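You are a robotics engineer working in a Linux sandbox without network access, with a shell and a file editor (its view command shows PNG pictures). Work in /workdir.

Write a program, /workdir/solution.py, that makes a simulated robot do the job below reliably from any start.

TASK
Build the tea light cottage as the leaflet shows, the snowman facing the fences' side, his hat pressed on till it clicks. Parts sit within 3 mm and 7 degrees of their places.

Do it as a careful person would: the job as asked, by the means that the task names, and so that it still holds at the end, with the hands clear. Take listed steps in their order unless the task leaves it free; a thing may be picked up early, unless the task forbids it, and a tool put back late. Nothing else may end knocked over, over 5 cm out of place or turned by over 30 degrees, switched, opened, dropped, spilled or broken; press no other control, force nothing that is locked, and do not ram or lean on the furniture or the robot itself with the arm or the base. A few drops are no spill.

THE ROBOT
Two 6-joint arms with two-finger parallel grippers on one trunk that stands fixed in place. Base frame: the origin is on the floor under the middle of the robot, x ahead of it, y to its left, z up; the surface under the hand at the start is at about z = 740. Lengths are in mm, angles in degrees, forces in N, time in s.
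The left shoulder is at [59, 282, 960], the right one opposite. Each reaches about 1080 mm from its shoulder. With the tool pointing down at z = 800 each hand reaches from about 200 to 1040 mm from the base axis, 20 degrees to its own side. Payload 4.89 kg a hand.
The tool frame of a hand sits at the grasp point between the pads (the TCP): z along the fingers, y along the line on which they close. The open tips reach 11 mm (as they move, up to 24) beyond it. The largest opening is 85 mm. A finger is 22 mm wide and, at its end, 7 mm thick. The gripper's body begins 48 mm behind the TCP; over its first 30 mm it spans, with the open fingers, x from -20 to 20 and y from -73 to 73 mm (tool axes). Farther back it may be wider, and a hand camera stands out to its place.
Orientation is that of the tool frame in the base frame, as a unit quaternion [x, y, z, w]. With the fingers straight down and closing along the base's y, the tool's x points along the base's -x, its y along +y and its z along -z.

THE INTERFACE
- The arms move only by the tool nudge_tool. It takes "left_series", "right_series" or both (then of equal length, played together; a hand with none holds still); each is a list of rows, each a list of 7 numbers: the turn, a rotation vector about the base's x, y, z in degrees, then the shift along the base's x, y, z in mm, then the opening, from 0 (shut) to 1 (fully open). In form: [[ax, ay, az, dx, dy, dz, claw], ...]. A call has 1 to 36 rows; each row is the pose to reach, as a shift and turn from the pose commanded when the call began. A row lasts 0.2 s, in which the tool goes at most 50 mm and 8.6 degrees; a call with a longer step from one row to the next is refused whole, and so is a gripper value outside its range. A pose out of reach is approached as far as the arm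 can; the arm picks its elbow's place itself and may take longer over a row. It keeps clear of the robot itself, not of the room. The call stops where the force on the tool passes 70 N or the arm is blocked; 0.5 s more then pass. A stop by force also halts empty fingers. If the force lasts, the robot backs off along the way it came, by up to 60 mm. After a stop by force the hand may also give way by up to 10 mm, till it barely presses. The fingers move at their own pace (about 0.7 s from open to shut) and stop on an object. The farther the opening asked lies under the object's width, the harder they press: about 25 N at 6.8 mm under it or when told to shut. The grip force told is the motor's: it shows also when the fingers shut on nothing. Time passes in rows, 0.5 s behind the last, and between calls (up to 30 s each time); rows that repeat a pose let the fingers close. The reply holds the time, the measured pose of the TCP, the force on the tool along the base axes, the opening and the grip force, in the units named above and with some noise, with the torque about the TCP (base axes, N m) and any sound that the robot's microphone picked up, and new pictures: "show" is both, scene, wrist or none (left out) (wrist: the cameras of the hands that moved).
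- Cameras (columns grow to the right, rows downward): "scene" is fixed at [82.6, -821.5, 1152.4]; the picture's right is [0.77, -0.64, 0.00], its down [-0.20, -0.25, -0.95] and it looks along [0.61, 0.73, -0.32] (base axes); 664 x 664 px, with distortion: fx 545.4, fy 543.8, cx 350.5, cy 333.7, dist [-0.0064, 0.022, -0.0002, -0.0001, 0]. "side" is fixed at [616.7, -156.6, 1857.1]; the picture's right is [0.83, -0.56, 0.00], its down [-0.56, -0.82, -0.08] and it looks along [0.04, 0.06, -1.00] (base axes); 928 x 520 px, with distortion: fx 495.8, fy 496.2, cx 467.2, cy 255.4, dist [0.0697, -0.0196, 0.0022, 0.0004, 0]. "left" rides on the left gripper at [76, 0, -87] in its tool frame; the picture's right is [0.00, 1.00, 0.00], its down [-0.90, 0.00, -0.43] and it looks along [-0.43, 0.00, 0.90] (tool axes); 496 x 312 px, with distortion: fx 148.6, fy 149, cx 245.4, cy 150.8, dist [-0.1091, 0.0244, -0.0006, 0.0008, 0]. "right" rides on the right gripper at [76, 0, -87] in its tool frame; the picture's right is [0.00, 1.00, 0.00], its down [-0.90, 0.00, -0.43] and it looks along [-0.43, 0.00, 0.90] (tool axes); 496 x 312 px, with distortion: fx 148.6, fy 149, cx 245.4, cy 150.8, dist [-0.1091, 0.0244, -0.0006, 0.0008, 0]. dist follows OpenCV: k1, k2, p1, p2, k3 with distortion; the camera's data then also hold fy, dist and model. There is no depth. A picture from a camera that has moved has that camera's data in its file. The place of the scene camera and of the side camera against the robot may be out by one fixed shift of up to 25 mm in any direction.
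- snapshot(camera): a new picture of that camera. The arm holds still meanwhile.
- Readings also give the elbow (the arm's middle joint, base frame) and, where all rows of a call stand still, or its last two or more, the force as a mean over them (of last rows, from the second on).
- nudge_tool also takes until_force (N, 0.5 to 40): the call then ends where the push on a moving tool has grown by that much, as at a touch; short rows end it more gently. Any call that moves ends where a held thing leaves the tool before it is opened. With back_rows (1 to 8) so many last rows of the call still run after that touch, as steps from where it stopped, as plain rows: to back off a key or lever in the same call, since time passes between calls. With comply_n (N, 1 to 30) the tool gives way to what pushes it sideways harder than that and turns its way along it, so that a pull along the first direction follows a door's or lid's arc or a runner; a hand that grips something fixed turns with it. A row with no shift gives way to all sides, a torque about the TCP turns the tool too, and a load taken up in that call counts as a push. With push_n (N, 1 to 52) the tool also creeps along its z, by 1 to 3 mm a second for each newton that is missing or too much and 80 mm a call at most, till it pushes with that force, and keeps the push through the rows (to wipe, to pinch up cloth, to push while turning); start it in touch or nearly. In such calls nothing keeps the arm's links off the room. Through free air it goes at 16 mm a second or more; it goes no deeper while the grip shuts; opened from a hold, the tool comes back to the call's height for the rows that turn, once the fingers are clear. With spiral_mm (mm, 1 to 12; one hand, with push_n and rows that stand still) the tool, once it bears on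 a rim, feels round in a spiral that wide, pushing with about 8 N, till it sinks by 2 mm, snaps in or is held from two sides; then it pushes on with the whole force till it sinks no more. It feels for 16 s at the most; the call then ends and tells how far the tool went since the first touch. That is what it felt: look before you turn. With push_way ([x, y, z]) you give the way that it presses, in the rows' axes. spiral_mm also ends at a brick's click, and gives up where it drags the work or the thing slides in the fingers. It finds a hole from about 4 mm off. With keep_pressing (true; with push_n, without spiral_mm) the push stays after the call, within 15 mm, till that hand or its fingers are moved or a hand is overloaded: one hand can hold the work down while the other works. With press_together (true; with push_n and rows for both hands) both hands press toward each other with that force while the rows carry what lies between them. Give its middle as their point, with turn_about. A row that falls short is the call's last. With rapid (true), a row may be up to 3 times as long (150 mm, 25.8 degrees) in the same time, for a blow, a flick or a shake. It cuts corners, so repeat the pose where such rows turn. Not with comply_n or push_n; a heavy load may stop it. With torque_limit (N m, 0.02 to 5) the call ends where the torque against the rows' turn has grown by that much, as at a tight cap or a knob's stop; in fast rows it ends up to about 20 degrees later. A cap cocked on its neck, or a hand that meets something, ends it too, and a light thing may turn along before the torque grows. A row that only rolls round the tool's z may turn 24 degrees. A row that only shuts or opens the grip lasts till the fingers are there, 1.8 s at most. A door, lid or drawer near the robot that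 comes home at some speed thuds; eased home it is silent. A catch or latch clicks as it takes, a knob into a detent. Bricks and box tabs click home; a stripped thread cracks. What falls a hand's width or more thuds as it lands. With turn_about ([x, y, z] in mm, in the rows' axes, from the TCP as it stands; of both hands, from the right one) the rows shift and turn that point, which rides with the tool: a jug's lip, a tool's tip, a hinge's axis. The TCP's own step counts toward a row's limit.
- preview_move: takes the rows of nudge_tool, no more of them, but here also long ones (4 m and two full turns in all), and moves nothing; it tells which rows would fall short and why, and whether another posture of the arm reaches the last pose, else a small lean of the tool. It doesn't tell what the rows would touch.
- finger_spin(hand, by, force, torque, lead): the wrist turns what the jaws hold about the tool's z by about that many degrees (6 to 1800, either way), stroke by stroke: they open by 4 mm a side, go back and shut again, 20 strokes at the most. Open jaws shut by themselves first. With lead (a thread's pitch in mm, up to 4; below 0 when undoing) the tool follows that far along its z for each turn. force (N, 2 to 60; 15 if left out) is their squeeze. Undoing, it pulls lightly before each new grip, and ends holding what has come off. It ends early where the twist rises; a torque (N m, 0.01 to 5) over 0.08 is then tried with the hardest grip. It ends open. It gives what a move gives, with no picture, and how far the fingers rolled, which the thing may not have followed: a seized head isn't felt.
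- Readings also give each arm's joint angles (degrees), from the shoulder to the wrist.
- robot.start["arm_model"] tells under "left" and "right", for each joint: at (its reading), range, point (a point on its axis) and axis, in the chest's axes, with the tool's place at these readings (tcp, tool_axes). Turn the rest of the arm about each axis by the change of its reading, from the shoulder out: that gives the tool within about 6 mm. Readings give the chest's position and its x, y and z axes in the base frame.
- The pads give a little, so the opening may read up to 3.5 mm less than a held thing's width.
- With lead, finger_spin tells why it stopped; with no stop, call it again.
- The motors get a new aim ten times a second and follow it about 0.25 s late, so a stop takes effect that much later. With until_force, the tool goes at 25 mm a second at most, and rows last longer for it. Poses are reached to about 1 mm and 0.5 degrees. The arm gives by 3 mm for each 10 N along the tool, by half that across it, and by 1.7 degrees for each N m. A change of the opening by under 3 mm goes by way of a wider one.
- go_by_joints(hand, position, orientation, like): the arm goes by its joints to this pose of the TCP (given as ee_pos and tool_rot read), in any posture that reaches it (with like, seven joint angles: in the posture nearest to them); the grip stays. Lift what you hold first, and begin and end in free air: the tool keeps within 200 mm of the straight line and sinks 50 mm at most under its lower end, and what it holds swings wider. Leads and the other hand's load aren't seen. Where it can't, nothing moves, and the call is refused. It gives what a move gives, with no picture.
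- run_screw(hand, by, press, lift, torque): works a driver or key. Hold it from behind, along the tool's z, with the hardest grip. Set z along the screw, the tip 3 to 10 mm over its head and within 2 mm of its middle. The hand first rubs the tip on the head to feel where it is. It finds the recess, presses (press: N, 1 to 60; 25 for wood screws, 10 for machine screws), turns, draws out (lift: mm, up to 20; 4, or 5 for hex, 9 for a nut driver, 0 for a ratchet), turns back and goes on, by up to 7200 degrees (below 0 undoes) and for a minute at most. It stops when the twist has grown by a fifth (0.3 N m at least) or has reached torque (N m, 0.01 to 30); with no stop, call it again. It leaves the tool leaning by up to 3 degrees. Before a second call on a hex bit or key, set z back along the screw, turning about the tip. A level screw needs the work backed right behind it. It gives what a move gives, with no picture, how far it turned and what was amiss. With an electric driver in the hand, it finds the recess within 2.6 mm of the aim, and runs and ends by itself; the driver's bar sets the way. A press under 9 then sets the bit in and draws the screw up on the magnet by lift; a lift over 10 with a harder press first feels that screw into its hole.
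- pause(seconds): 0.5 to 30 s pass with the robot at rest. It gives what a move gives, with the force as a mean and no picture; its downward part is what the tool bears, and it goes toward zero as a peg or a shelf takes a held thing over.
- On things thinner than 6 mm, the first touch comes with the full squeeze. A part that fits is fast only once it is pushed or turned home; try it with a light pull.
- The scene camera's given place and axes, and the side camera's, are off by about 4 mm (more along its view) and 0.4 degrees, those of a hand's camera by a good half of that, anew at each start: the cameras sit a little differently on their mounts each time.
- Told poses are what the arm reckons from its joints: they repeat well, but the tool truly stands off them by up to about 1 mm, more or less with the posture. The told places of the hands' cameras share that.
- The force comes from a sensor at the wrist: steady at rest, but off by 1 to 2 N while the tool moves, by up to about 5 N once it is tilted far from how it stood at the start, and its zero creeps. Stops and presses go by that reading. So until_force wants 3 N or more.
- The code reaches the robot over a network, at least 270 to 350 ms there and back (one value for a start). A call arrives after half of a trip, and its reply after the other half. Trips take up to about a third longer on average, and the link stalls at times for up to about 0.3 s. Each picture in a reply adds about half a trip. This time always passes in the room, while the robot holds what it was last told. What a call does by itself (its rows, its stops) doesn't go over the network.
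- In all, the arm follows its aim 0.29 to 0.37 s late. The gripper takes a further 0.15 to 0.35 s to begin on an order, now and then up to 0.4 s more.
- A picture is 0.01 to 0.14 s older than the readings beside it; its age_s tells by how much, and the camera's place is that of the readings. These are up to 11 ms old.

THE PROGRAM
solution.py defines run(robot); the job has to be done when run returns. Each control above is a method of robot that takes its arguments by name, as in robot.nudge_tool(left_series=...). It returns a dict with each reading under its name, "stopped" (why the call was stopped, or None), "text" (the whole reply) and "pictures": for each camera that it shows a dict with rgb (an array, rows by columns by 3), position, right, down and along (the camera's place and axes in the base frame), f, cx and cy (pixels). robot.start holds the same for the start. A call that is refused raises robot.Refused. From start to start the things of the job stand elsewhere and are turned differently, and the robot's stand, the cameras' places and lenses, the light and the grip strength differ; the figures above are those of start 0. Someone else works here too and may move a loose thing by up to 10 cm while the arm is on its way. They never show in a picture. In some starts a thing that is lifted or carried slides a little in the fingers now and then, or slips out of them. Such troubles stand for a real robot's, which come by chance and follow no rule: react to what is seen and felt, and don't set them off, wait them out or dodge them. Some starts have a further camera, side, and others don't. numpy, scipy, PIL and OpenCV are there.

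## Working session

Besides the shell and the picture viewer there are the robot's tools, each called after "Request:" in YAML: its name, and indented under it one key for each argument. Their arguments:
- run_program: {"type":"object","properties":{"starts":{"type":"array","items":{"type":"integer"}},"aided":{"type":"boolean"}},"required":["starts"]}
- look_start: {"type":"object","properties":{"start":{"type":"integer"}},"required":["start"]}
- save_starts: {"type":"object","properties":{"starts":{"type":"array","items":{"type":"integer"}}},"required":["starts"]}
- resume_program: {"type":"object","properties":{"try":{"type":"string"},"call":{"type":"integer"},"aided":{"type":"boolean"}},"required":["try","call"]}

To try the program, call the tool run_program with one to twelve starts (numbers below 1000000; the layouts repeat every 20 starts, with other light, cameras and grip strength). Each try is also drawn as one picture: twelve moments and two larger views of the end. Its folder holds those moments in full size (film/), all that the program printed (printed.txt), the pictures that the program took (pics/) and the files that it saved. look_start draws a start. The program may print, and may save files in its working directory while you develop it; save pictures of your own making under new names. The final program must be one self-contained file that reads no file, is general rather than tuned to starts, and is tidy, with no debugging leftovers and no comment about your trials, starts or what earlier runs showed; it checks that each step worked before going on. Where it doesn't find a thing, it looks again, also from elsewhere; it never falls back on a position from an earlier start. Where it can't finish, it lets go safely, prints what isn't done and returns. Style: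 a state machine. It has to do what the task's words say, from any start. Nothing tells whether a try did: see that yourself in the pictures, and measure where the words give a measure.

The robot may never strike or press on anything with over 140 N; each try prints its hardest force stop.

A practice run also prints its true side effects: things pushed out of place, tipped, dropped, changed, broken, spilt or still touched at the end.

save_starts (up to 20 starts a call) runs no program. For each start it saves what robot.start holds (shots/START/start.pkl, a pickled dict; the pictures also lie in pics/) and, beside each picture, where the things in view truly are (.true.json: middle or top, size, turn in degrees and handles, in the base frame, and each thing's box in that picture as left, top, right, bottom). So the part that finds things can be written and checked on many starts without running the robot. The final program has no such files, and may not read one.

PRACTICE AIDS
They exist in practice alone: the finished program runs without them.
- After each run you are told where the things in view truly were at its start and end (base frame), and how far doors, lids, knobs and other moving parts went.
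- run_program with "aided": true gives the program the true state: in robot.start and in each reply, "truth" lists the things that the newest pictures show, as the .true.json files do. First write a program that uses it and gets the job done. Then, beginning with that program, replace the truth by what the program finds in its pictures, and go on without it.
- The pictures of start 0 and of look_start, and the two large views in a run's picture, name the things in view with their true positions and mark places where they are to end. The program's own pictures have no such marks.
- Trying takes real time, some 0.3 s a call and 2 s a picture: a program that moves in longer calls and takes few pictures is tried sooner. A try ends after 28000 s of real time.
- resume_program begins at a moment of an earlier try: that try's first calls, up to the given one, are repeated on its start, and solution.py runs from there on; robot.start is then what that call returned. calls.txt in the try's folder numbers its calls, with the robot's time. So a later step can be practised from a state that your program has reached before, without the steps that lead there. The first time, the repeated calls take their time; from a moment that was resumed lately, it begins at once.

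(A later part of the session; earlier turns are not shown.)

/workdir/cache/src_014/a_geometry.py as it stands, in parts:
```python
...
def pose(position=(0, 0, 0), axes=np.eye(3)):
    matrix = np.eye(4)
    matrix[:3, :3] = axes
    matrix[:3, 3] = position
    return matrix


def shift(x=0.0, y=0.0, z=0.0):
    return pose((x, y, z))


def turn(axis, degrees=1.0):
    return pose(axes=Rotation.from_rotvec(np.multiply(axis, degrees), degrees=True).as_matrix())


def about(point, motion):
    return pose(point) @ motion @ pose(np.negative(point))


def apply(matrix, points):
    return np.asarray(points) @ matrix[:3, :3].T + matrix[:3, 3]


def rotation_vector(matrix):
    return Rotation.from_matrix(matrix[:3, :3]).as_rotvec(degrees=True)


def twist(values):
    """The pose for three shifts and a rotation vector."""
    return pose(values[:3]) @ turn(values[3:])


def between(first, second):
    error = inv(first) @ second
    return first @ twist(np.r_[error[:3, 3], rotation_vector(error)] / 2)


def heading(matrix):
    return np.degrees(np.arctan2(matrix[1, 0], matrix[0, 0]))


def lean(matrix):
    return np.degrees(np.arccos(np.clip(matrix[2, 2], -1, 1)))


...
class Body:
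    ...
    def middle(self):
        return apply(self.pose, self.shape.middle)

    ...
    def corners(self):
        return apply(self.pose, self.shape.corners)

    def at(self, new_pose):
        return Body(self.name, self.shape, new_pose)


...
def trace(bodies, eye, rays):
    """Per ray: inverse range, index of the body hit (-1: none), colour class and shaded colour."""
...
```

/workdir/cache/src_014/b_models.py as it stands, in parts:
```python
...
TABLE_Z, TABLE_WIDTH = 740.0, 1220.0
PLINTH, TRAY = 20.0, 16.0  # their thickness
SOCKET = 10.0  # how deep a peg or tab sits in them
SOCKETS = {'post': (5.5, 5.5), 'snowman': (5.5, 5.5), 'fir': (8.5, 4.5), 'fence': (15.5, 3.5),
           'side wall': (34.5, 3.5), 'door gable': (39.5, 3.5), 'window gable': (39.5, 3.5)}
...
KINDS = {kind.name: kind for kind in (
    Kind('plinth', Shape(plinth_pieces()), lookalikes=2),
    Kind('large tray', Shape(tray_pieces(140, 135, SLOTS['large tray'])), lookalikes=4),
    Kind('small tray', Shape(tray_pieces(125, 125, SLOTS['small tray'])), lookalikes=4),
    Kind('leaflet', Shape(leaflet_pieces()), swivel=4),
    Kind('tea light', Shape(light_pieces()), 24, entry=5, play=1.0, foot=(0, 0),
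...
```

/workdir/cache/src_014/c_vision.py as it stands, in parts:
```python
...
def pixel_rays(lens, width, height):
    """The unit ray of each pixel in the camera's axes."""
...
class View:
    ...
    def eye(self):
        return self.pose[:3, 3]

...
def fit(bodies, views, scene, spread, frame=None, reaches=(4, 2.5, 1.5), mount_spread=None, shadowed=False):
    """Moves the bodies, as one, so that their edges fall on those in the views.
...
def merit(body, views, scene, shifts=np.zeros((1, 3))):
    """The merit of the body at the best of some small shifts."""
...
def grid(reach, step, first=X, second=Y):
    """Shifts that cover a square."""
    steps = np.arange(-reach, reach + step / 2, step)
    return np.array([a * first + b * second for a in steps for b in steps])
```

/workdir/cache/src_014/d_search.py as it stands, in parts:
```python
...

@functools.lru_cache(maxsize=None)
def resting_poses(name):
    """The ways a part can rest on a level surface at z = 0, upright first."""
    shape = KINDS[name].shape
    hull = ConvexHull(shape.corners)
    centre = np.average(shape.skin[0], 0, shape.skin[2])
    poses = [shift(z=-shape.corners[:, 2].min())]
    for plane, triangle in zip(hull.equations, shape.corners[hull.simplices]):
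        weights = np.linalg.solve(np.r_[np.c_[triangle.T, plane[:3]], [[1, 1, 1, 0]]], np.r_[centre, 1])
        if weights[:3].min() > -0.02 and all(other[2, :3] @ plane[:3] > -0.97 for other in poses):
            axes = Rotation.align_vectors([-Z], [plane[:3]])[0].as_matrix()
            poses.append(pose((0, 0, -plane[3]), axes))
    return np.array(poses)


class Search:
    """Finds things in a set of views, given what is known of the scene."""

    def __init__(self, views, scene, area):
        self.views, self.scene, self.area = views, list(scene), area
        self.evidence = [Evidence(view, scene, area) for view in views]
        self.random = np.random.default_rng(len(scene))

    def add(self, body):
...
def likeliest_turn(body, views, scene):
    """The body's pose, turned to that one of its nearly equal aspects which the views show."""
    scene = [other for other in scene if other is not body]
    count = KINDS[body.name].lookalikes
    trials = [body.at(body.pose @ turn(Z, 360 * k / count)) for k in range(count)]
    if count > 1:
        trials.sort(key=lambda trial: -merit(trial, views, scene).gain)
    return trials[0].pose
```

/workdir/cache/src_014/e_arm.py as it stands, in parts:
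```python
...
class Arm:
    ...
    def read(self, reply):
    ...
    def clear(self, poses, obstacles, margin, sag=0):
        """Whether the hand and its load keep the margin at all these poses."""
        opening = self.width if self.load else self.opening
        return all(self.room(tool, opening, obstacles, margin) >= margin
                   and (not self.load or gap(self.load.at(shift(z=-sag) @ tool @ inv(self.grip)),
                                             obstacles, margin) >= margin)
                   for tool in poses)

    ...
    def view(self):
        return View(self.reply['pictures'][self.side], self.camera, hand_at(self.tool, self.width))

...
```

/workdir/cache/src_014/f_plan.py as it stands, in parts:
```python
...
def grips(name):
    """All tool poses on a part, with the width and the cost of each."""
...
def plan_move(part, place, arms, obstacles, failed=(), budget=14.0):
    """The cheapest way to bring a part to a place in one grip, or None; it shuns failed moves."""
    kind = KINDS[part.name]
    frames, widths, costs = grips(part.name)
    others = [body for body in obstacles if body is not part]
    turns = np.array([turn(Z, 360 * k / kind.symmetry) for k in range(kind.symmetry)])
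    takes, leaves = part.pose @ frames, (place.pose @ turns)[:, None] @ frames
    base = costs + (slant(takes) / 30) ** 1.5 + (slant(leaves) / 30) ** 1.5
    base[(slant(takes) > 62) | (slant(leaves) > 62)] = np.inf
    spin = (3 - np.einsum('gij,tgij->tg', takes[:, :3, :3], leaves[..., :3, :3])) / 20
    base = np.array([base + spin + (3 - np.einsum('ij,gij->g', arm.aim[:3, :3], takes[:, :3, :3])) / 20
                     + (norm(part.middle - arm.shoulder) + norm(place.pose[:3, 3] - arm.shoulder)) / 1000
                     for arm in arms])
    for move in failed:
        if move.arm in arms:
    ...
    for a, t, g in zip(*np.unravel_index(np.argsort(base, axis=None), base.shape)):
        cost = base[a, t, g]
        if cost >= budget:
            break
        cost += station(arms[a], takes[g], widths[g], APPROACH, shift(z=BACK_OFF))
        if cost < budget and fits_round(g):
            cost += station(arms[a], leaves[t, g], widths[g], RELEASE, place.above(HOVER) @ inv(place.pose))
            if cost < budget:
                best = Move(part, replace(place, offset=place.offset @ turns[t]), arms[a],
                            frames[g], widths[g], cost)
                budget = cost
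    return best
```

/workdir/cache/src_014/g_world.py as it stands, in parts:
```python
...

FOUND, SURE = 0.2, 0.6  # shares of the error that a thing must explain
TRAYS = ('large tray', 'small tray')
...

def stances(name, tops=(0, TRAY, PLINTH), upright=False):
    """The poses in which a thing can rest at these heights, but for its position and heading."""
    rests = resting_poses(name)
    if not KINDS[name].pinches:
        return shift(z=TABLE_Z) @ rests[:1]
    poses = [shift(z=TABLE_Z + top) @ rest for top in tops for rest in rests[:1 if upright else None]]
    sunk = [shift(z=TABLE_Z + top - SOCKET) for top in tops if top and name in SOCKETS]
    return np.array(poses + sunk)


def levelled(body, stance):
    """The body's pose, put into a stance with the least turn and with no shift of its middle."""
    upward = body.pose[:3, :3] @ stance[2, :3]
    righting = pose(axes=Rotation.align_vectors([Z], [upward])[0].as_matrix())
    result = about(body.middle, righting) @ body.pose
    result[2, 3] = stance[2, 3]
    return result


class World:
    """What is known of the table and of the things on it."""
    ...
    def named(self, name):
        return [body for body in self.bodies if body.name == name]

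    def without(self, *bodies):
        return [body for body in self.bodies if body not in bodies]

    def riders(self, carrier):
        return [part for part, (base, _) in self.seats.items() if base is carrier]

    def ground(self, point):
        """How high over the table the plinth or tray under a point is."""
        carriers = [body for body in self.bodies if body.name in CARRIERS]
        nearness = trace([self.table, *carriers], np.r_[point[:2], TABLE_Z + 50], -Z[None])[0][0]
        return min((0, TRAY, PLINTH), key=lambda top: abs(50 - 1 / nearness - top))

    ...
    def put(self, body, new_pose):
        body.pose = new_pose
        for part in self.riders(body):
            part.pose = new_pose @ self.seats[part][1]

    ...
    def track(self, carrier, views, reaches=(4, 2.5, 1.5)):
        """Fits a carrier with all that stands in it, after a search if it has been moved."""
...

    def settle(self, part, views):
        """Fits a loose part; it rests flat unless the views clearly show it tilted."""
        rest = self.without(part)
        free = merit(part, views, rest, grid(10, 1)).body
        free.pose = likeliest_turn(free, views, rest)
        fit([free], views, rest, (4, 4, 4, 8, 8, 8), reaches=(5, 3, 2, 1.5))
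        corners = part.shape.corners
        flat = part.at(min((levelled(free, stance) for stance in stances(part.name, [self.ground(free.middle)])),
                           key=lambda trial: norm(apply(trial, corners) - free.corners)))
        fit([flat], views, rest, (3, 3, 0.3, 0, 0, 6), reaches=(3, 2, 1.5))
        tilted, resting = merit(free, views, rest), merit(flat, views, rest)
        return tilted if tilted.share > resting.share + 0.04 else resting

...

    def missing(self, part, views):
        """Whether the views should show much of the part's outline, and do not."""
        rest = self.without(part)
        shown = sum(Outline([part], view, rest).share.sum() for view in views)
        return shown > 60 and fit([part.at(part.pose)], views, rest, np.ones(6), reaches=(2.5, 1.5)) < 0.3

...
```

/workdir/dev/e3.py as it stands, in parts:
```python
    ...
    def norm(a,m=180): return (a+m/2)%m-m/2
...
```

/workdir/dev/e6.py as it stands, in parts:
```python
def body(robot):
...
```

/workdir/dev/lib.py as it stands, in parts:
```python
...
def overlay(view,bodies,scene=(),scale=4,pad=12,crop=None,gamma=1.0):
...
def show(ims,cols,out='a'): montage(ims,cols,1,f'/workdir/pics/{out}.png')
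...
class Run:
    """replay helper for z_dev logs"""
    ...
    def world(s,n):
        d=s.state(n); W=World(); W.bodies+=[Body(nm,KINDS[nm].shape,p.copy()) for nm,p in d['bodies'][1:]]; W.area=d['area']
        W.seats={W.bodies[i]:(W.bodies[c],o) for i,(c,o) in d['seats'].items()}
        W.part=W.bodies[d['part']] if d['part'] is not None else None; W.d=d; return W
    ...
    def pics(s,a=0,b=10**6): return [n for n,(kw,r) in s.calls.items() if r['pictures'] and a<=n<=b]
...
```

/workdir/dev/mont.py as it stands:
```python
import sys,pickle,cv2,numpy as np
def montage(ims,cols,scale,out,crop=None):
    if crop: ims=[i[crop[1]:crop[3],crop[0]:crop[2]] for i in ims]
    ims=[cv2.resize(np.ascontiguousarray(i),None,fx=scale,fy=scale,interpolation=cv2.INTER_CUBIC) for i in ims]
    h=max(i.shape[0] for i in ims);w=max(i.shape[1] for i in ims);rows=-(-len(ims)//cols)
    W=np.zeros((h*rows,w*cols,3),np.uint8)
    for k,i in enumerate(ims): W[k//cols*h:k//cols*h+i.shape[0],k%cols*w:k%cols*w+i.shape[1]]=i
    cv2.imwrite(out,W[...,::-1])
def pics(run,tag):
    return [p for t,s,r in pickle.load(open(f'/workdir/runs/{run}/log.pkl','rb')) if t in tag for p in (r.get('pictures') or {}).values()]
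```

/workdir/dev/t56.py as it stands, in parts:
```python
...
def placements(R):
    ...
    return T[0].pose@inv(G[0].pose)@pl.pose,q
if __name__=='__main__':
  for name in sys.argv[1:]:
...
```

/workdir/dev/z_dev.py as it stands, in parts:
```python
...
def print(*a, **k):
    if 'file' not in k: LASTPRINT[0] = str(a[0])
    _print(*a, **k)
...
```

```bash
cd /workdir/dev && cat > t57.py <<'E'
"""presence check of the plinth: q and shift for right and wrong poses"""
from t56 import *
def stands(W,v,D):
    pl=W.named('plinth')[0]; G=[b for b in [pl,*W.riders(pl)] if b.name not in('roof','chimney')]
    T=[b.at(D@b.pose) for b in G]; W.part.pose=v.tool@inv(W.d['grip'])
    q=fit(T,[v],W.without(*G),(3,3,.3,.15,.15,2))
    return q,norm(T[0].corners-apply(D,pl.corners),axis=1).max(),norm(T[0].middle-apply(D,pl.middle))
if __name__=='__main__':
  rng=np.random.default_rng(0)
  for name in sys.argv[1:]:
    R=Run(name); P0=R.world(22).named('plinth')[0].pose; print(name)
    for c in placements(R):
        s=''
        for n in (c['hover'],c['align']):
            W=R.world(n+1); W.put(W.named('plinth')[0],P0); v=R.view(n)
            s+=' | %.2f %.1f %.1f'%stands(W,v,np.eye(4))
            if n==c['hover']:
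              for d in (4,10,25,60):
                a=rng.uniform(0,6.28); s+='  %.2f/%.0f'%stands(W,v,shift(d*np.cos(a),d*np.sin(a)))[::2]
        print(f'{W.part.name[:6]:6}',s,flush=True)
E
export OMP_NUM_THREADS=1 OPENBLAS_NUM_THREADS=1; (python3 t57.py 014_start10 014_start15 > /tmp/a.txt 2>&1 &  python3 t57.py 014_start13 014_start9 > /tmp/b.txt 2>&1; wait); cat /tmp/a.txt /tmp/b.txt
```

```text
014_start10
tea li  | 0.72 0.6 0.5  0.71/4  0.72/10  0.23/4  0.16/3 | 0.67 0.7 0.6
post    | 0.71 0.6 0.4  0.71/4  0.71/10  0.10/5  0.08/6 | 0.74 0.3 0.2
post    | 0.75 0.8 0.5  0.75/4  0.74/10  0.08/8  0.19/6 | 0.77 0.8 0.3
post    | 0.83 0.5 0.3  0.84/4  0.85/10  0.16/7  0.06/1 | 0.85 0.9 0.4
post    | 0.85 0.8 0.4  0.84/4  0.84/10  0.12/3  0.08/5 | 0.85 0.9 0.5
window  | 0.79 0.4 0.4  0.80/4  0.79/10  0.16/1  0.11/3 | 0.75 0.6 0.4
door g  | 0.74 0.7 0.4  0.73/4  0.73/10  0.19/3  0.18/2 | 0.75 0.8 0.6
side w  | 0.79 0.5 0.3  0.78/4  0.78/10  0.14/6  0.12/5 | 0.80 0.7 0.4
side w  | 0.76 1.0 0.7  0.77/4  0.76/10  0.18/5  0.11/5 | 0.80 1.1 0.6
snowma  | 0.69 1.4 1.1  0.72/4  0.70/11  0.16/5  0.10/4 | 0.68 2.1 1.7
hat     | 0.61 0.5 0.3  0.61/4  0.42/4  0.06/1  0.04/1 | 0.82 0.7 0.5
hat     | 0.76 1.5 1.1  0.76/3  0.77/11  0.14/4  0.10/3 | 0.77 1.4 1.2
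roof    | 0.78 0.7 0.5  0.77/4  0.20/5  0.17/7  0.18/3 | 0.85 0.4 0.2
chimne  | 0.87 0.6 0.2  0.87/4  0.86/10  0.20/5  0.16/3 | 0.85 0.5 0.1
fir     | 0.99 0.6 0.3  0.99/4  0.15/3  0.47/5  0.10/3 | 0.96 1.2 0.7
fir     | 0.79 0.7 0.3  0.79/4  0.80/10  0.17/3  0.06/3 | 0.78 0.6 0.3
014_start15
tea li  | 0.84 0.4 0.3  0.85/4  0.83/10  0.15/5  0.10/1 | 0.76 0.3 0.3
post    | 0.79 1.0 0.8  0.80/4  0.80/11  0.16/3  0.08/6 | 0.77 0.7 0.6
post    | 0.89 1.2 1.0  0.90/4  0.89/10  0.13/5  0.10/4 | 0.91 1.3 1.1
post    | 0.85 2.0 1.2  0.85/3  0.29/4  0.16/4  0.05/3 | 0.84 2.2 1.4
post    | 0.76 1.1 0.7  0.76/5  0.37/2  0.24/3  0.16/3 | 0.82 1.5 1.1
post    | 0.87 2.0 1.2  0.89/3  0.34/4  0.21/5  0.13/6 | 0.56 0.8 0.4
post    | 0.88 0.9 0.8  0.88/5  0.88/9  0.23/6  0.20/5 | 0.92 1.0 0.7
window  | 0.90 1.3 0.9  0.90/5  0.90/10  0.16/0  0.17/7 | 0.87 1.0 0.6
door g  | 0.81 0.8 0.7  0.81/4  0.78/11  0.17/1  0.20/4 | 0.80 0.7 0.5
side w  | 0.75 1.1 0.8  0.75/3  0.75/10  0.17/1  0.16/2 | 0.73 1.3 1.0
side w  | 0.73 1.1 0.9  0.73/4  0.73/9  0.21/7  0.13/4 | 0.76 1.0 0.9
snowma  | 0.88 1.2 0.7  0.88/5  0.88/10  0.22/1  0.13/3 | 0.76 1.3 0.9
hat     | 0.70 0.9 0.4  0.70/4  0.15/1  0.21/5  0.14/3 | 0.69 1.1 0.6
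roof    | 0.79 0.6 0.4  0.79/4  0.27/6  0.20/2  0.33/9 | 0.86 0.5 0.2
chimne  | 0.85 0.6 0.4  0.85/4  0.85/10  0.13/6  0.07/1 | 0.90 0.7 0.3
fir     | 0.89 0.4 0.2  0.89/4  0.47/2  0.45/14  0.14/4 | 0.91 0.3 0.3
fir     | 0.86 0.3 0.3  0.86/4  0.86/10  0.11/7  0.10/2 | 0.82 0.3 0.2
fence   | 0.62 0.8 0.5  0.62/4  0.63/10  0.16/4  0.06/5 | 0.57 1.4 1.0
fence   | 0.79 0.6 0.6  0.79/4  0.30/5  0.17/5  0.18/6 | 0.69 0.9 0.8
014_start13
tea li  | 0.71 0.4 0.1  0.72/4  0.72/10  0.21/7  0.15/6 | 0.58 0.5 0.3
post    | 0.73 0.8 0.5  0.73/4  0.73/10  0.12/5  0.07/10 | 0.72 0.8 0.7
post    | 0.76 0.8 0.4  0.76/4  0.76/10  0.08/0  0.18/2 | 0.76 0.8 0.6
post    | 0.88 0.5 0.4  0.89/4  0.88/10  0.15/6  0.07/2 | 0.87 1.0 0.3
post    | 0.90 0.9 0.5  0.90/4  0.91/10  0.13/7  0.11/5 | 0.89 0.8 0.4
window  | 0.82 0.6 0.6  0.82/4  0.81/10  0.16/1  0.11/3 | 0.79 0.5 0.2
door g  | 0.79 0.8 0.4  0.79/4  0.79/10  0.19/1  0.15/4 | 0.82 0.6 0.3
side w  | 0.82 1.0 0.7  0.82/5  0.82/10  0.13/10  0.07/6 | 0.82 0.8 0.6
side w  | 0.80 0.9 0.6  0.81/4  0.81/11  0.19/6  0.10/6 | 0.83 1.1 0.7
snowma  | 0.89 0.8 0.5  0.89/4  0.89/10  0.89/25  0.11/1 | 0.81 0.7 0.6
hat     | 0.73 0.6 0.2  0.73/4  0.26/5  0.12/6  0.09/3 | 0.78 1.3 0.6
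roof    | 0.77 0.4 0.3  0.78/4  0.79/10  0.20/7  0.12/2 | 0.83 0.3 0.1
chimne  | 0.87 0.4 0.2  0.87/4  0.87/10  0.14/7  0.16/5 | 0.87 0.8 0.4
fir     | 0.99 0.5 0.3  0.99/4  0.99/10  0.18/2  0.09/6 | 1.00 1.4 0.5
fir     | 0.87 0.5 0.3  0.86/4  0.37/6  0.28/4  0.16/5 | 0.80 0.4 0.2
fence   | 0.61 1.5 1.0  0.62/4  0.32/3  0.24/2  0.08/4 | 0.50 2.4 1.6
fence   | 0.59 1.6 1.0  0.60/4  0.18/6  0.14/2  0.16/4 | 0.49 3.0 1.8
014_start9
tea li  | 0.83 0.4 0.3  0.84/4  0.84/10  0.10/8  0.10/1 | 0.74 0.4 0.3
post    | 0.75 1.5 1.2  0.75/5  0.76/9  0.10/1  0.18/1 | 0.76 1.7 1.4
post    | 0.75 1.2 1.2  0.76/5  0.75/9  0.24/3  0.14/7 | 0.81 1.5 1.3
post    | 0.91 1.1 0.9  0.90/3  0.90/11  0.14/2  0.18/1 | 0.89 1.2 0.9
post    | 0.90 1.0 0.6  0.90/4  0.90/10  0.25/6  0.10/3 | 0.88 1.2 0.3
window  | 0.82 1.9 1.6  0.83/5  0.82/9  0.19/3  0.14/4 | 0.84 1.6 1.4
door g  | 0.82 1.6 1.0  0.82/4  0.82/9  0.22/5  0.25/3 | 0.84 1.3 1.2
side w  | 0.84 1.7 1.4  0.84/4  0.84/9  0.27/7  0.15/2 | 0.84 1.9 1.4
side w  | 0.84 1.5 1.1  0.84/5  0.84/11  0.15/1  0.17/4 | 0.86 1.4 1.2
snowma  | 0.80 1.4 0.4  0.80/4  0.80/10  0.25/3  0.20/2 | 0.80 1.4 0.6
snowma  | 0.79 0.7 0.4  0.79/4  0.32/3  0.12/1  0.08/3 | 0.75 0.6 0.4
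hat     | 0.71 1.1 0.6  0.71/4  0.71/10  0.09/4  0.16/2 | 0.74 1.2 0.7
roof    | 0.75 1.1 0.8  0.75/3  0.75/9  0.36/2  0.23/4 | 0.79 0.5 0.4
chimne  | 0.88 0.1 0.1  0.88/4  0.88/10  0.26/6  0.22/1 | 0.89 0.2 0.2
fir     | 0.90 0.5 0.4  0.91/4  0.90/10  0.38/8  0.10/6 | 0.90 0.5 0.4
fir     | 0.88 0.6 0.4  0.88/4  0.88/10  0.21/3  0.14/5 | 0.86 0.7 0.3
fence   | 0.60 1.4 1.2  0.60/4  0.12/2  0.24/5  0.13/1 | 0.49 2.9 1.9
fence   | 0.61 1.4 1.1  0.61/4  0.15/5  0.21/5  0.20/2 | 0.51 2.3 1.7
fence   | 0.75 1.0 0.5  0.75/4  0.26/5  0.19/2  0.19/6 | 0.71 1.4 0.7
```

```bash
cd /workdir && python3 - <<'E'
import re
p='src/d_search.py'; s=open(p).read()
old=s[s.index("@functools.lru_cache(maxsize=None)\ndef resting_poses"):s.index("class Search:")]
new='''@functools.lru_cache(maxsize=None)
def resting_poses(name, unlike=False):
    """The ways a part can rest on a level at z = 0, upright first; or only those that look unlike."""
    kind = KINDS[name]
    corners, (points, _, areas) = kind.shape.corners, kind.shape.skin
    hull, centre = ConvexHull(corners), np.average(points, 0, areas)
    rolls = turns(max(kind.symmetry, kind.lookalikes) if unlike else 1)
    poses = [shift(z=-corners[:, 2].min())]
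    for plane, triangle in zip(hull.equations, corners[hull.simplices]):
        weights = np.linalg.solve(np.r_[np.c_[triangle.T, plane[:3]], [[1, 1, 1, 0]]], np.r_[centre, 1])
        known = (np.array(poses)[:, None] @ rolls)[..., 2, :3] @ plane[:3] < -0.97
        if weights[:3].min() > -0.02 and not known.any():
            axes = Rotation.align_vectors([-Z], [plane[:3]])[0].as_matrix()
            poses.append(pose((0, 0, -plane[3]), axes))
    return np.array(poses)


'''
s=s.replace(old,new)
s=s.replace('''    count = KINDS[body.name].lookalikes
    trials = [body.at(body.pose @ turn(Z, 360 * k / count)) for k in range(count)]
    if count > 1:
''','''    trials = [body.at(body.pose @ roll) for roll in turns(KINDS[body.name].lookalikes)]
    if len(trials) > 1:
''')
open(p,'w').write(s)
p='src/a_geometry.py'; s=open(p).read()
s=s.replace('''def about(point, motion):''','''def turns(count):
    """So many even turns about z."""
    return np.array([turn(Z, 360 * k / count) for k in range(count)])


def about(point, motion):''')
s=s.replace('''def between(first, second):
    error = inv(first) @ second
    return first @ twist(np.r_[error[:3, 3], rotation_vector(error)] / 2)


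''','')
open(p,'w').write(s)
p='src/f_plan.py'; s=open(p).read()
s=s.replace('''    turns = np.array([turn(Z, 360 * k / kind.symmetry) for k in range(kind.symmetry)])
    takes, leaves = part.pose @ frames, (place.pose @ turns)[:, None] @ frames''','''    aspects = turns(KINDS[part.name].symmetry)
    takes, leaves = part.pose @ frames, (place.pose @ aspects)[:, None] @ frames''').replace("place.offset @ turns[t]","place.offset @ aspects[t]").replace('''    kind = KINDS[part.name]
    frames, widths, costs = grips(part.name)''','''    frames, widths, costs = grips(part.name)''')
open(p,'w').write(s)
E
cd dev; python3 - <<'E'
from lib import *
for n,k in KINDS.items():
    if k.pinches: print(n,len(resting_poses(n)),[(int(lean(p)),p[2,:2].round(1).tolist()) for p in resting_poses(n,True)])
E
```

```text
tea light 37 [(0, [0.0, 0.0]), (134, [-0.7, 0.1]), (90, [0.6, -0.8]), (180, [-0.0, 0.0])]
post 6 [(0, [0.0, 0.0]), (89, [0.0, 1.0]), (180, [-0.0, 0.0])]
window gable 7 [(0, [0.0, 0.0]), (89, [0.0, 1.0]), (89, [-1.0, 0.0]), (139, [-0.6, 0.0])]
door gable 7 [(0, [0.0, 0.0]), (89, [0.0, 1.0]), (89, [-1.0, 0.0]), (139, [-0.6, 0.0])]
side wall 6 [(0, [0.0, 0.0]), (89, [0.0, 1.0]), (89, [-1.0, 0.0]), (180, [-0.0, 0.0])]
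snowman 21 [(0, [0.0, 0.0]), (101, [-0.7, 0.7]), (90, [0.9, 0.5]), (180, [-0.0, 0.0])]
hat 22 [(0, [0.0, 0.0]), (106, [-0.9, -0.1]), (180, [-0.0, 0.0])]
roof 7 [(0, [0.0, 0.0]), (167, [0.0, 0.2]), (89, [0.0, 1.0]), (129, [0.8, 0.0])]
chimney 6 [(0, [0.0, 0.0]), (85, [0.0, 1.0]), (180, [-0.0, 0.0])]
fir 7 [(0, [0.0, 0.0]), (47, [0.7, 0.0]), (106, [1.0, 0.0]), (89, [0.0, 1.0])]
fence 7 [(0, [0.0, 0.0]), (89, [1.0, 0.0]), (180, [-0.0, 0.0]), (89, [-0.0, -1.0]), (31, [-0.5, 0.0])]
```

```bash
cd /workdir && for r in 014_start12 014_start10 014_start13 014_start15; do echo $r; python3 - <<E
import sys; sys.path.insert(0,'dev')
from lib import *
R=Run('$r')
print([ (n,k[:4]) for n,k,d in R.states if k in('look','search','recover') and any(a<=n<=b for a,b in {'014_start12':[(20,80)],'014_start10':[(165,280)],'014_start13':[(300,345)],'014_start15':[(85,120)]}['$r'])])
print([n for n in R.pics() if any(a<=n<=b for a,b in {'014_start12':[(20,80)],'014_start10':[(165,280)],'014_start13':[(300,345)],'014_start15':[(85,120)]}['$r'])])
E
done; sed -n '/^c20[0-9]/,/^c28[0-9]/p' runs/014_start10/dev.txt | grep -v "^    c[0-9]" | cut -c1-150 | head -60
```

```text
014_start12
[(23, 'look'), (29, 'reco'), (31, 'reco'), (34, 'look'), (51, 'reco'), (54, 'look'), (61, 'reco'), (62, 'reco'), (63, 'reco'), (66, 'look'), (67, 'reco'), (68, 'reco')]
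[20, 21, 22, 23, 30, 31, 33, 34, 41, 42, 48, 49, 50, 51, 53, 54, 65, 66]
014_start10
[(170, 'sear'), (179, 'look'), (204, 'look'), (210, 'reco'), (213, 'look'), (219, 'reco'), (221, 'look'), (232, 'reco'), (238, 'reco'), (244, 'reco'), (255, 'sear'), (257, 'look'), (273, 'look')]
[165, 168, 169, 170, 174, 175, 176, 178, 179, 186, 187, 195, 197, 198, 199, 203, 204, 212, 213, 220, 221, 227, 228, 233, 234, 239, 240, 253, 254, 255, 256, 257, 263, 264, 270, 272, 273]
014_start13
[(300, 'reco'), (310, 'reco'), (320, 'sear'), (324, 'look'), (330, 'reco'), (332, 'look'), (338, 'reco'), (340, 'look')]
[300, 301, 302, 307, 308, 309, 310, 318, 319, 320, 323, 324, 331, 332, 339, 340]
014_start15
[(86, 'look'), (92, 'reco'), (95, 'sear'), (100, 'look'), (116, 'look')]
[85, 86, 92, 93, 94, 95, 99, 100, 107, 108, 114, 115, 116]
c204 look->PICK 2s [ 515.9 -490.6  735.4] l14  slant 5 w18
c210 recover->CHOOSE 0s Step 11: the fingers did not close on the hat.
c210 choose->LOOK 1s === 10 hat right cost 3.5 final True
    settle hat sh0.40 [ 517.6 -485.4  736.5] 60 l8
    best hat sh0.62 g76 [ 516.4 -493.9  738.3] l10 1s
    settle hat sh0.54 [ 516.5 -494.8  740. ] -45 l0
c213 look->PICK 2s [ 516.5 -494.8  740. ] l0  slant 0 w18
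c219 recover->CHOOSE 0s Step 11: the fingers did not close on the hat.
c219 choose->LOOK 0s === 10 hat right cost 2.4 final True
    settle hat sh0.55 [ 516.1 -495.3  739.9] -47 l0
    best hat sh0.56 g69 [ 515.9 -495.3  740. ] l0 1s
    settle hat sh0.61 [ 515.4 -493.3  737.7] -155 l18
c221 look->PICK 2s [ 515.4 -493.3  737.7] l18  slant 4 w18
c226 pick->CARRY 0s w 17.7
    load foot[ 2.3 -0.   8.4] rot[0. 0. 0.] 
    load foot[ 2.3 -0.   8.5] rot[0. 0. 0.] 
c232 recover->CARRY 0s Step 11: nothing carries the hat.
    load foot[ 2.4 -0.   8.3] rot[0. 0. 0.] 
    load foot[ 2.3 -0.   8.4] rot[0. 0. 0.] 
c238 recover->CARRY 0s Step 11: nothing carries the hat.
    load foot[ 2.4 -0.   8.3] rot[0. 0. 0.] 
    load foot[ 2.4 -0.   8.6] rot[0. 0. 0.] 
c244 recover->SET_DOWN 0s Step 11: nothing carries the hat.
c249 set_down->SEARCH 0s 
    best hat sh0.46 g36 [402.9 123.4 742.4] l87 1s
c255 search->CHOOSE 2s 
c255 choose->LOOK 2s === 10 hat left cost 4.0 final False
    settle hat sh0.41 [401.4 123.4 753.9] 37 l107
    best hat sh0.22 g15 [394.6 133.6 746.8] l6 1s
    settle hat sh0.23 [394.6 133.6 746.9] -91 l6
c257 look->PICK 2s [401.4 123.4 753.9] l107  slant 2 w18
c262 pick->CARRY 0s w 18.0
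    load foot[-0.1 -0.   0.8] rot[-0.  0.  0.] 
    load foot[ 0.  -0.   0.6] rot[0. 0. 0.] 
      landed [1.3 0.6 0.7] 0.1 f3
      landed [1.3 0.6 0.8] 0.1 f6
c267 seat->CHECK 0s height -1.5 side [1.3 0.6] 0.1
    placed hat d2.4 a1.7 [-1.2  2.3 -0.5] [1.5 0.8 0.2] q0.27
    in_place True sh0.24
c270 check->CHOOSE 0s 
c270 choose->LOOK 1s === 10 hat left cost 9.3 final True
    settle hat sh0.31 [397.2 138.7 748.8] -90 l105
    best hat sh0.77 g53 [406.9 149.9 753.5] l100 1s
    settle hat sh0.76 [406.9 149.9 753.7] -172 l100
c273 look->PICK 3s [406.9 149.9 753.7] l100  slant 40 w18
c279 pick->CARRY 0s w 16.8
    load foot[-0.1  0.  -0. ] rot[-0. -0. -0.] 
    track plinth True d[-0.7  0.2 -0.5] -0.2 q0.76
    load foot[-0.5  0.  -0.3] rot[-0.  0.  0.] 
      landed [ 0.5 -0.1  0.8] -0.6 f6
c285 seat->PRESS 0s height 0.8 side [ 0.5 -0.1] -0.6
```

```bash
cd /workdir && python3 - <<'E'
p='src/g_world.py'; s=open(p).read()
old=s[s.index("def stances("):s.index("def levelled(")]
new='''def stances(name, tops=(0, TRAY, PLINTH), upright=False, unlike=True):
    """The poses in which a thing can rest at these heights, but for its position and heading."""
    rests = resting_poses(name, unlike)
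    if not KINDS[name].pinches:
        return shift(z=TABLE_Z) @ rests[:1]
    poses = [shift(z=TABLE_Z + top) @ rest for top in tops for rest in rests[:1 if upright else None]]
    sunk = [shift(z=TABLE_Z + top - SOCKET) for top in tops if top and name in SOCKETS]
    return np.array(poses + sunk)


'''
s=s.replace(old,new)
old=s[s.index("    def settle(self, part, views):"):s.index("    def missing(")]
new='''    def settle(self, trial, views, rest):
        """The merit of a loose part, fitted; it rests flat unless the views clearly show it tilted."""
        free = merit(trial, views, rest, grid(10, 1)).body
        free.pose = likeliest_turn(free, views, rest)
        fit([free], views, rest, (4, 4, 4, 8, 8, 8), reaches=(5, 3, 2, 1.5))
        flats = [free.at(levelled(free, stance))
                 for stance in stances(free.name, [self.ground(free.middle)], unlike=False)]
        flat = min(flats, key=lambda flat: norm(flat.corners - free.corners))
        fit([flat], views, rest, (3, 3, 0.3, 0, 0, 6), reaches=(3, 2, 1.5))
        tilted, resting = merit(free, views, rest), merit(flat, views, rest)
        afloat = free.corners[:, 2].min() > flat.corners[:, 2].min() - 2
        return tilted if afloat and tilted.share > resting.share + 0.04 else resting

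    def rivals(self, body, views, rest):
        """The likeliest other ways in which a part could rest where it seems to be."""
        found = []
        for stance in stances(body.name, [self.ground(body.middle)]):
            trials = [body.at(roll @ stance) for roll in turns(12)]
            trials = [trial.at(pose((body.middle - trial.middle) * (1, 1, 0)) @ trial.pose) for trial in trials]
            found += sorted((merit(trial, views, rest, grid(15, 1.5)) for trial in trials),
                            key=lambda rival: -rival.share)[:2]
        return [rival.body for rival in sorted(found, key=lambda rival: -rival.share)[:4]]

    def locate(self, part, views):
        """Updates a part's pose from close views, also if it was moved. False if it isn't there."""
        rest = self.without(part)
        if part in self.seats:
            self.track(self.seats[part][0], views)
            standing = part.at(part.pose)
            fit([standing], views, rest, (0.4, 0.4, 0.1, 0, 0, 1), reaches=(2, 1.5))
            if merit(standing, views, rest).share > SURE:
                part.pose = standing.pose
                return True

        def best(trials, found):
            for trial in trials:
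                other = self.settle(trial, views, rest)
                found = other if other.share > found.share + 0.03 else found
            return found

        found = self.settle(part, views, rest)
        if found.share < SURE:
            near = np.clip(part.middle[:2] + [[-140], [140]], *self.area)
            found = best([Search(views, rest, near).best(KINDS[part.name], stances(part.name), True).body], found)
        if found.share < CERTAIN:
            found = best(self.rivals(found.body, views, rest), found)
        if norm(found.body.middle - part.middle) > 5:
            self.seats.pop(part, None)
        part.pose = found.body.pose
        return found.share > FOUND

'''
s=s.replace(old,new).replace("FOUND, SURE = 0.2, 0.6  #","FOUND, SURE, CERTAIN = 0.2, 0.6, 0.8  #")
open(p,'w').write(s)
E
cat > dev/t58.py <<'E'
from lib import *
_s=World.settle
def settle(W,*a):
    r=_s(W,*a); OUT.append(f'{r.share:.2f}/l{lean(r.body.pose):.0f}'); return r
World.settle=settle; OUT=[]
CASES={'014_start12':[('tea light',(30,31)),('tea light',(33,34)),('tea light',(53,54)),('tea light',(65,66))],
 '014_start10':[('snowman',(174,175,176)),('snowman',(174,175,176,178,179)),('hat',(203,204)),('hat',(212,213)),('hat',(220,221)),('hat',(256,257)),('hat',(272,273))],
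 '014_start13':[('fence',(323,324)),('fence',(331,332)),('fence',(339,340))],
 '014_start15':[('post',(99,100)),('post',(115,116))]}
for name in sys.argv[1:]:
    R=Run(name)
    for nm,ns in CASES[name]:
        W=R.world(ns[0]); W.area=W.area if W.area.shape==(2,2) else np.array([[280.,-650],[985,570]]); p=W.part or W.named(nm)[0]; V=[R.view(n) for n in ns]; OUT.clear(); t=time.time()
        ok=W.locate(p,V); T=[t_ for t_ in (V[-1].truth or []) if nm.split()[-1] in t_['name']]
        tr=min(T,key=lambda t:norm(p.middle-t['centre'])) if T else None
        print(name,nm,ns,ok,' '.join(OUT),'->',p.middle,f'l{lean(p.pose):.0f} h{heading(p.pose):.0f}',(p.middle-tr['centre'],tr['tilt']) if tr else '',f'{time.time()-t:.0f}s',flush=True)
E
cd dev; export OMP_NUM_THREADS=1 OPENBLAS_NUM_THREADS=1; (python3 t58.py 014_start10 > /tmp/a.txt 2>&1 &  python3 t58.py 014_start12 014_start13 014_start15 > /tmp/b.txt 2>&1; wait); cat /tmp/a.txt /tmp/b.txt
```

```text
014_start10 snowman (174, 175, 176) True 0.51/l90 0.51/l90 0.54/l90 0.51/l90 -0.05/l90 0.51/l90 -> [ 397.04 -222.31  754.83] l90 h-85  21s
014_start10 snowman (174, 175, 176, 178, 179) True 0.51/l90 0.53/l90 0.53/l90 0.51/l90 0.00/l90 0.50/l90 -> [ 396.83 -222.31  754.83] l90 h-85  24s
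014_start10 hat (203, 204) True 0.29/l0 -0.05/l0 0.63/l107 0.03/l107 -0.06/l0 -0.05/l0 -> [ 518.36 -493.06  751.21] l107 h127  4s
014_start10 hat (212, 213) True 0.33/l0 0.54/l0 0.79/l107 0.54/l0 0.54/l0 0.53/l180 -> [ 516.32 -493.55  751.12] l107 h125  4s
014_start10 hat (220, 221) True 0.55/l0 0.56/l0 0.79/l107 0.56/l0 0.56/l0 0.51/l180 -> [ 515.23 -494.28  751.04] l107 h126  4s
014_start10 hat (256, 257) True 0.41/l107 0.23/l6 0.74/l103 0.43/l107 0.21/l5 0.22/l5 -> [396.25 130.57 751.85] l103 h-75  4s
014_start10 hat (272, 273) True 0.23/l107 0.69/l180 0.69/l180 0.69/l180 0.61/l0 0.61/l0 -> [544.83 163.64 765.53] l180 h-107  6s
014_start12 tea light (30, 31) True -8.18/l0 0.89/l0 -> [ 610.36 -364.77  773.3 ] l0 h45 (array([ 0.36, -0.77,  0.3 ]), 0) 3s
014_start12 tea light (33, 34) True 0.59/l135 0.88/l0 -> [ 609.77 -366.4   773.26] l0 h-98 (array([-0.23, -2.4 ,  0.26]), 0) 2s
014_start12 tea light (53, 54) True -0.90/l90 0.30/l135 0.51/l0 0.51/l0 0.35/l90 0.30/l135 -> [369.26 237.85 757.13] l0 h27 (array([ 1.26, -1.15,  0.13]), 0) 5s
014_start12 tea light (65, 66) True 0.19/l135 0.15/l135 0.31/l0 0.31/l0 0.27/l180 0.27/l180 -> [367.27 237.48 756.97] l0 h23 (array([-0.73, -1.52, -0.03]), 0) 4s
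014_start13 fence (323, 324) True 0.49/l180 -0.09/l90 0.76/l0 0.76/l0 0.49/l180 0.49/l180 -> [400.17 120.65 762.48] l0 h58 (array([ 0.17,  0.65, -0.52]), 0) 7s
014_start13 fence (331, 332) True 0.51/l180 0.50/l180 0.78/l0 0.78/l0 0.51/l180 0.52/l180 -> [400.36 120.22 762.46] l0 h58 (array([ 0.36,  0.22, -0.54]), 0) 7s
014_start13 fence (339, 340) True 0.49/l180 0.49/l180 0.78/l0 0.78/l0 0.49/l180 0.49/l180 -> [400.5  120.13 762.46] l0 h58 (array([ 0.5 ,  0.13, -0.54]), 0) 5s
014_start15 post (99, 100) True 0.45/l90 0.45/l90 0.45/l90 0.32/l90 -0.21/l0 -0.26/l0 -> [721.33  89.8  769.76] l90 h119 (array([ 0.33,  0.8 , -0.24]), 90) 10s
014_start15 post (115, 116) True 0.33/l90 0.33/l90 0.33/l90 0.13/l90 -0.18/l0 -0.16/l0 -> [ 419.34 -121.41  749.87] l90 h1 (array([ 0.34, -0.41, -0.13]), 90) 6s
```

```bash
cd /workdir/dev && python3 - <<'E'
from t58 import *
R=Run('014_start10'); W=R.world(272); W.area=W.area if W.area.shape==(2,2) else np.array([[280.,-650],[985,570]]); p=W.part; V=[R.view(n) for n in (272,273)]
W.locate(p,V)
show([overlay(v,[p],W.bodies,scale=2,crop=(0,0,496,312)) for v in V],1)
E
```

```text
(no output)
```

View /workdir/pics/a.png

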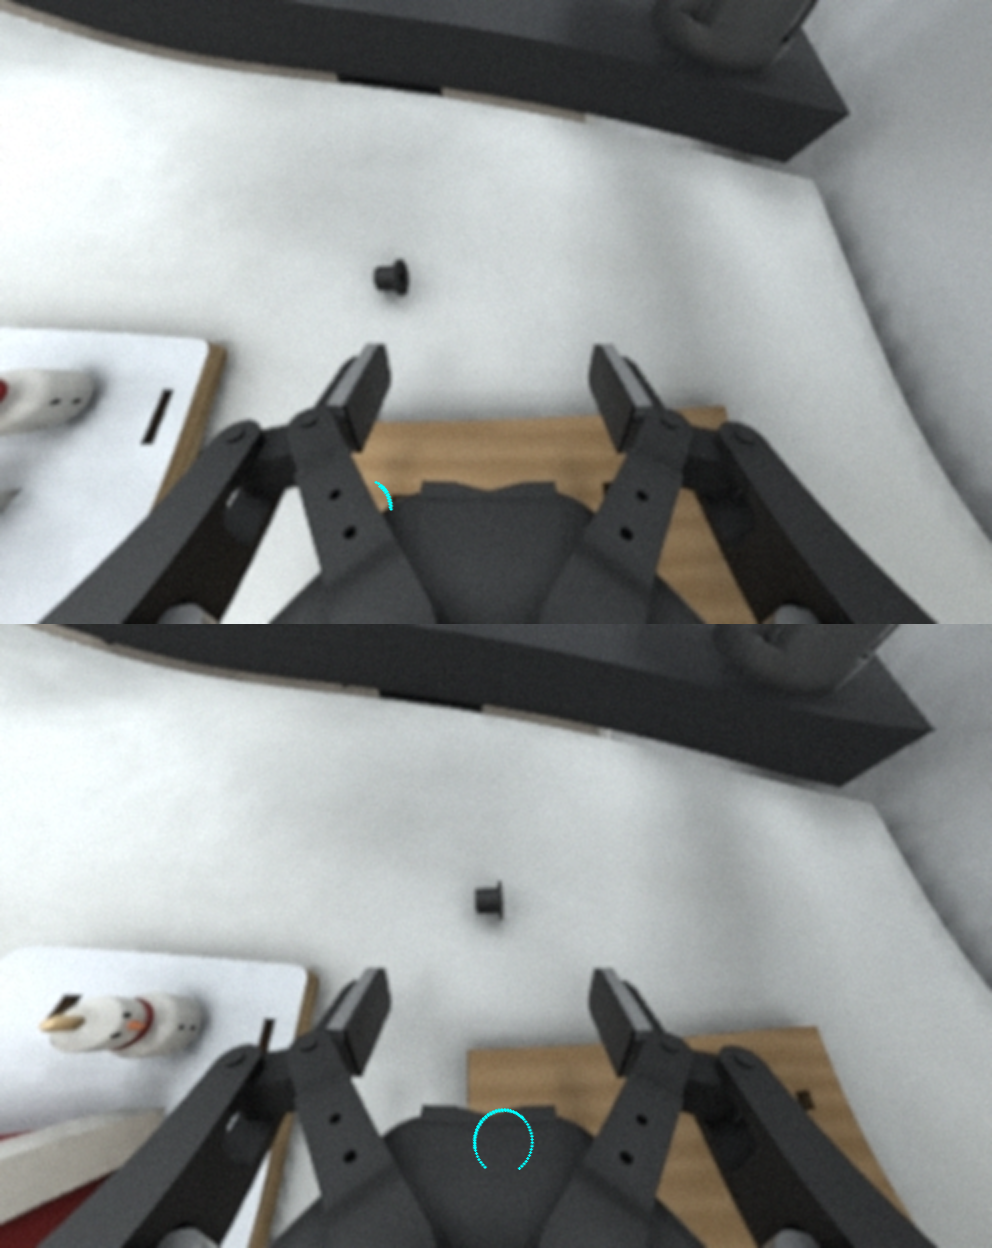

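```bash
cd /workdir/dev && python3 - <<'E'
from lib import *
ims=[]
for nm,n in (('014_start10',273),('014_start10',213),('014_start10',221),('014_start13',332)):
    R=Run(nm); v=R.view(n)
    rays=pixel_rays(v.lens,*v.size).reshape(-1,3)@v.pose[:3,:3].T
    m=(trace([v.hand],v.eye,rays)[0]>0).reshape(312,496)
    im=((v.rgb/255.)**.6*255).astype('uint8'); e=cv2.morphologyEx(m.astype('u1'),cv2.MORPH_GRADIENT,np.ones((2,2)))>0; im[e]=(255,0,0)
    ims.append(cv2.resize(im[150:],None,fx=2,fy=2,interpolation=cv2.INTER_NEAREST))
show(ims,1)
E
```

```text
(no output)
```

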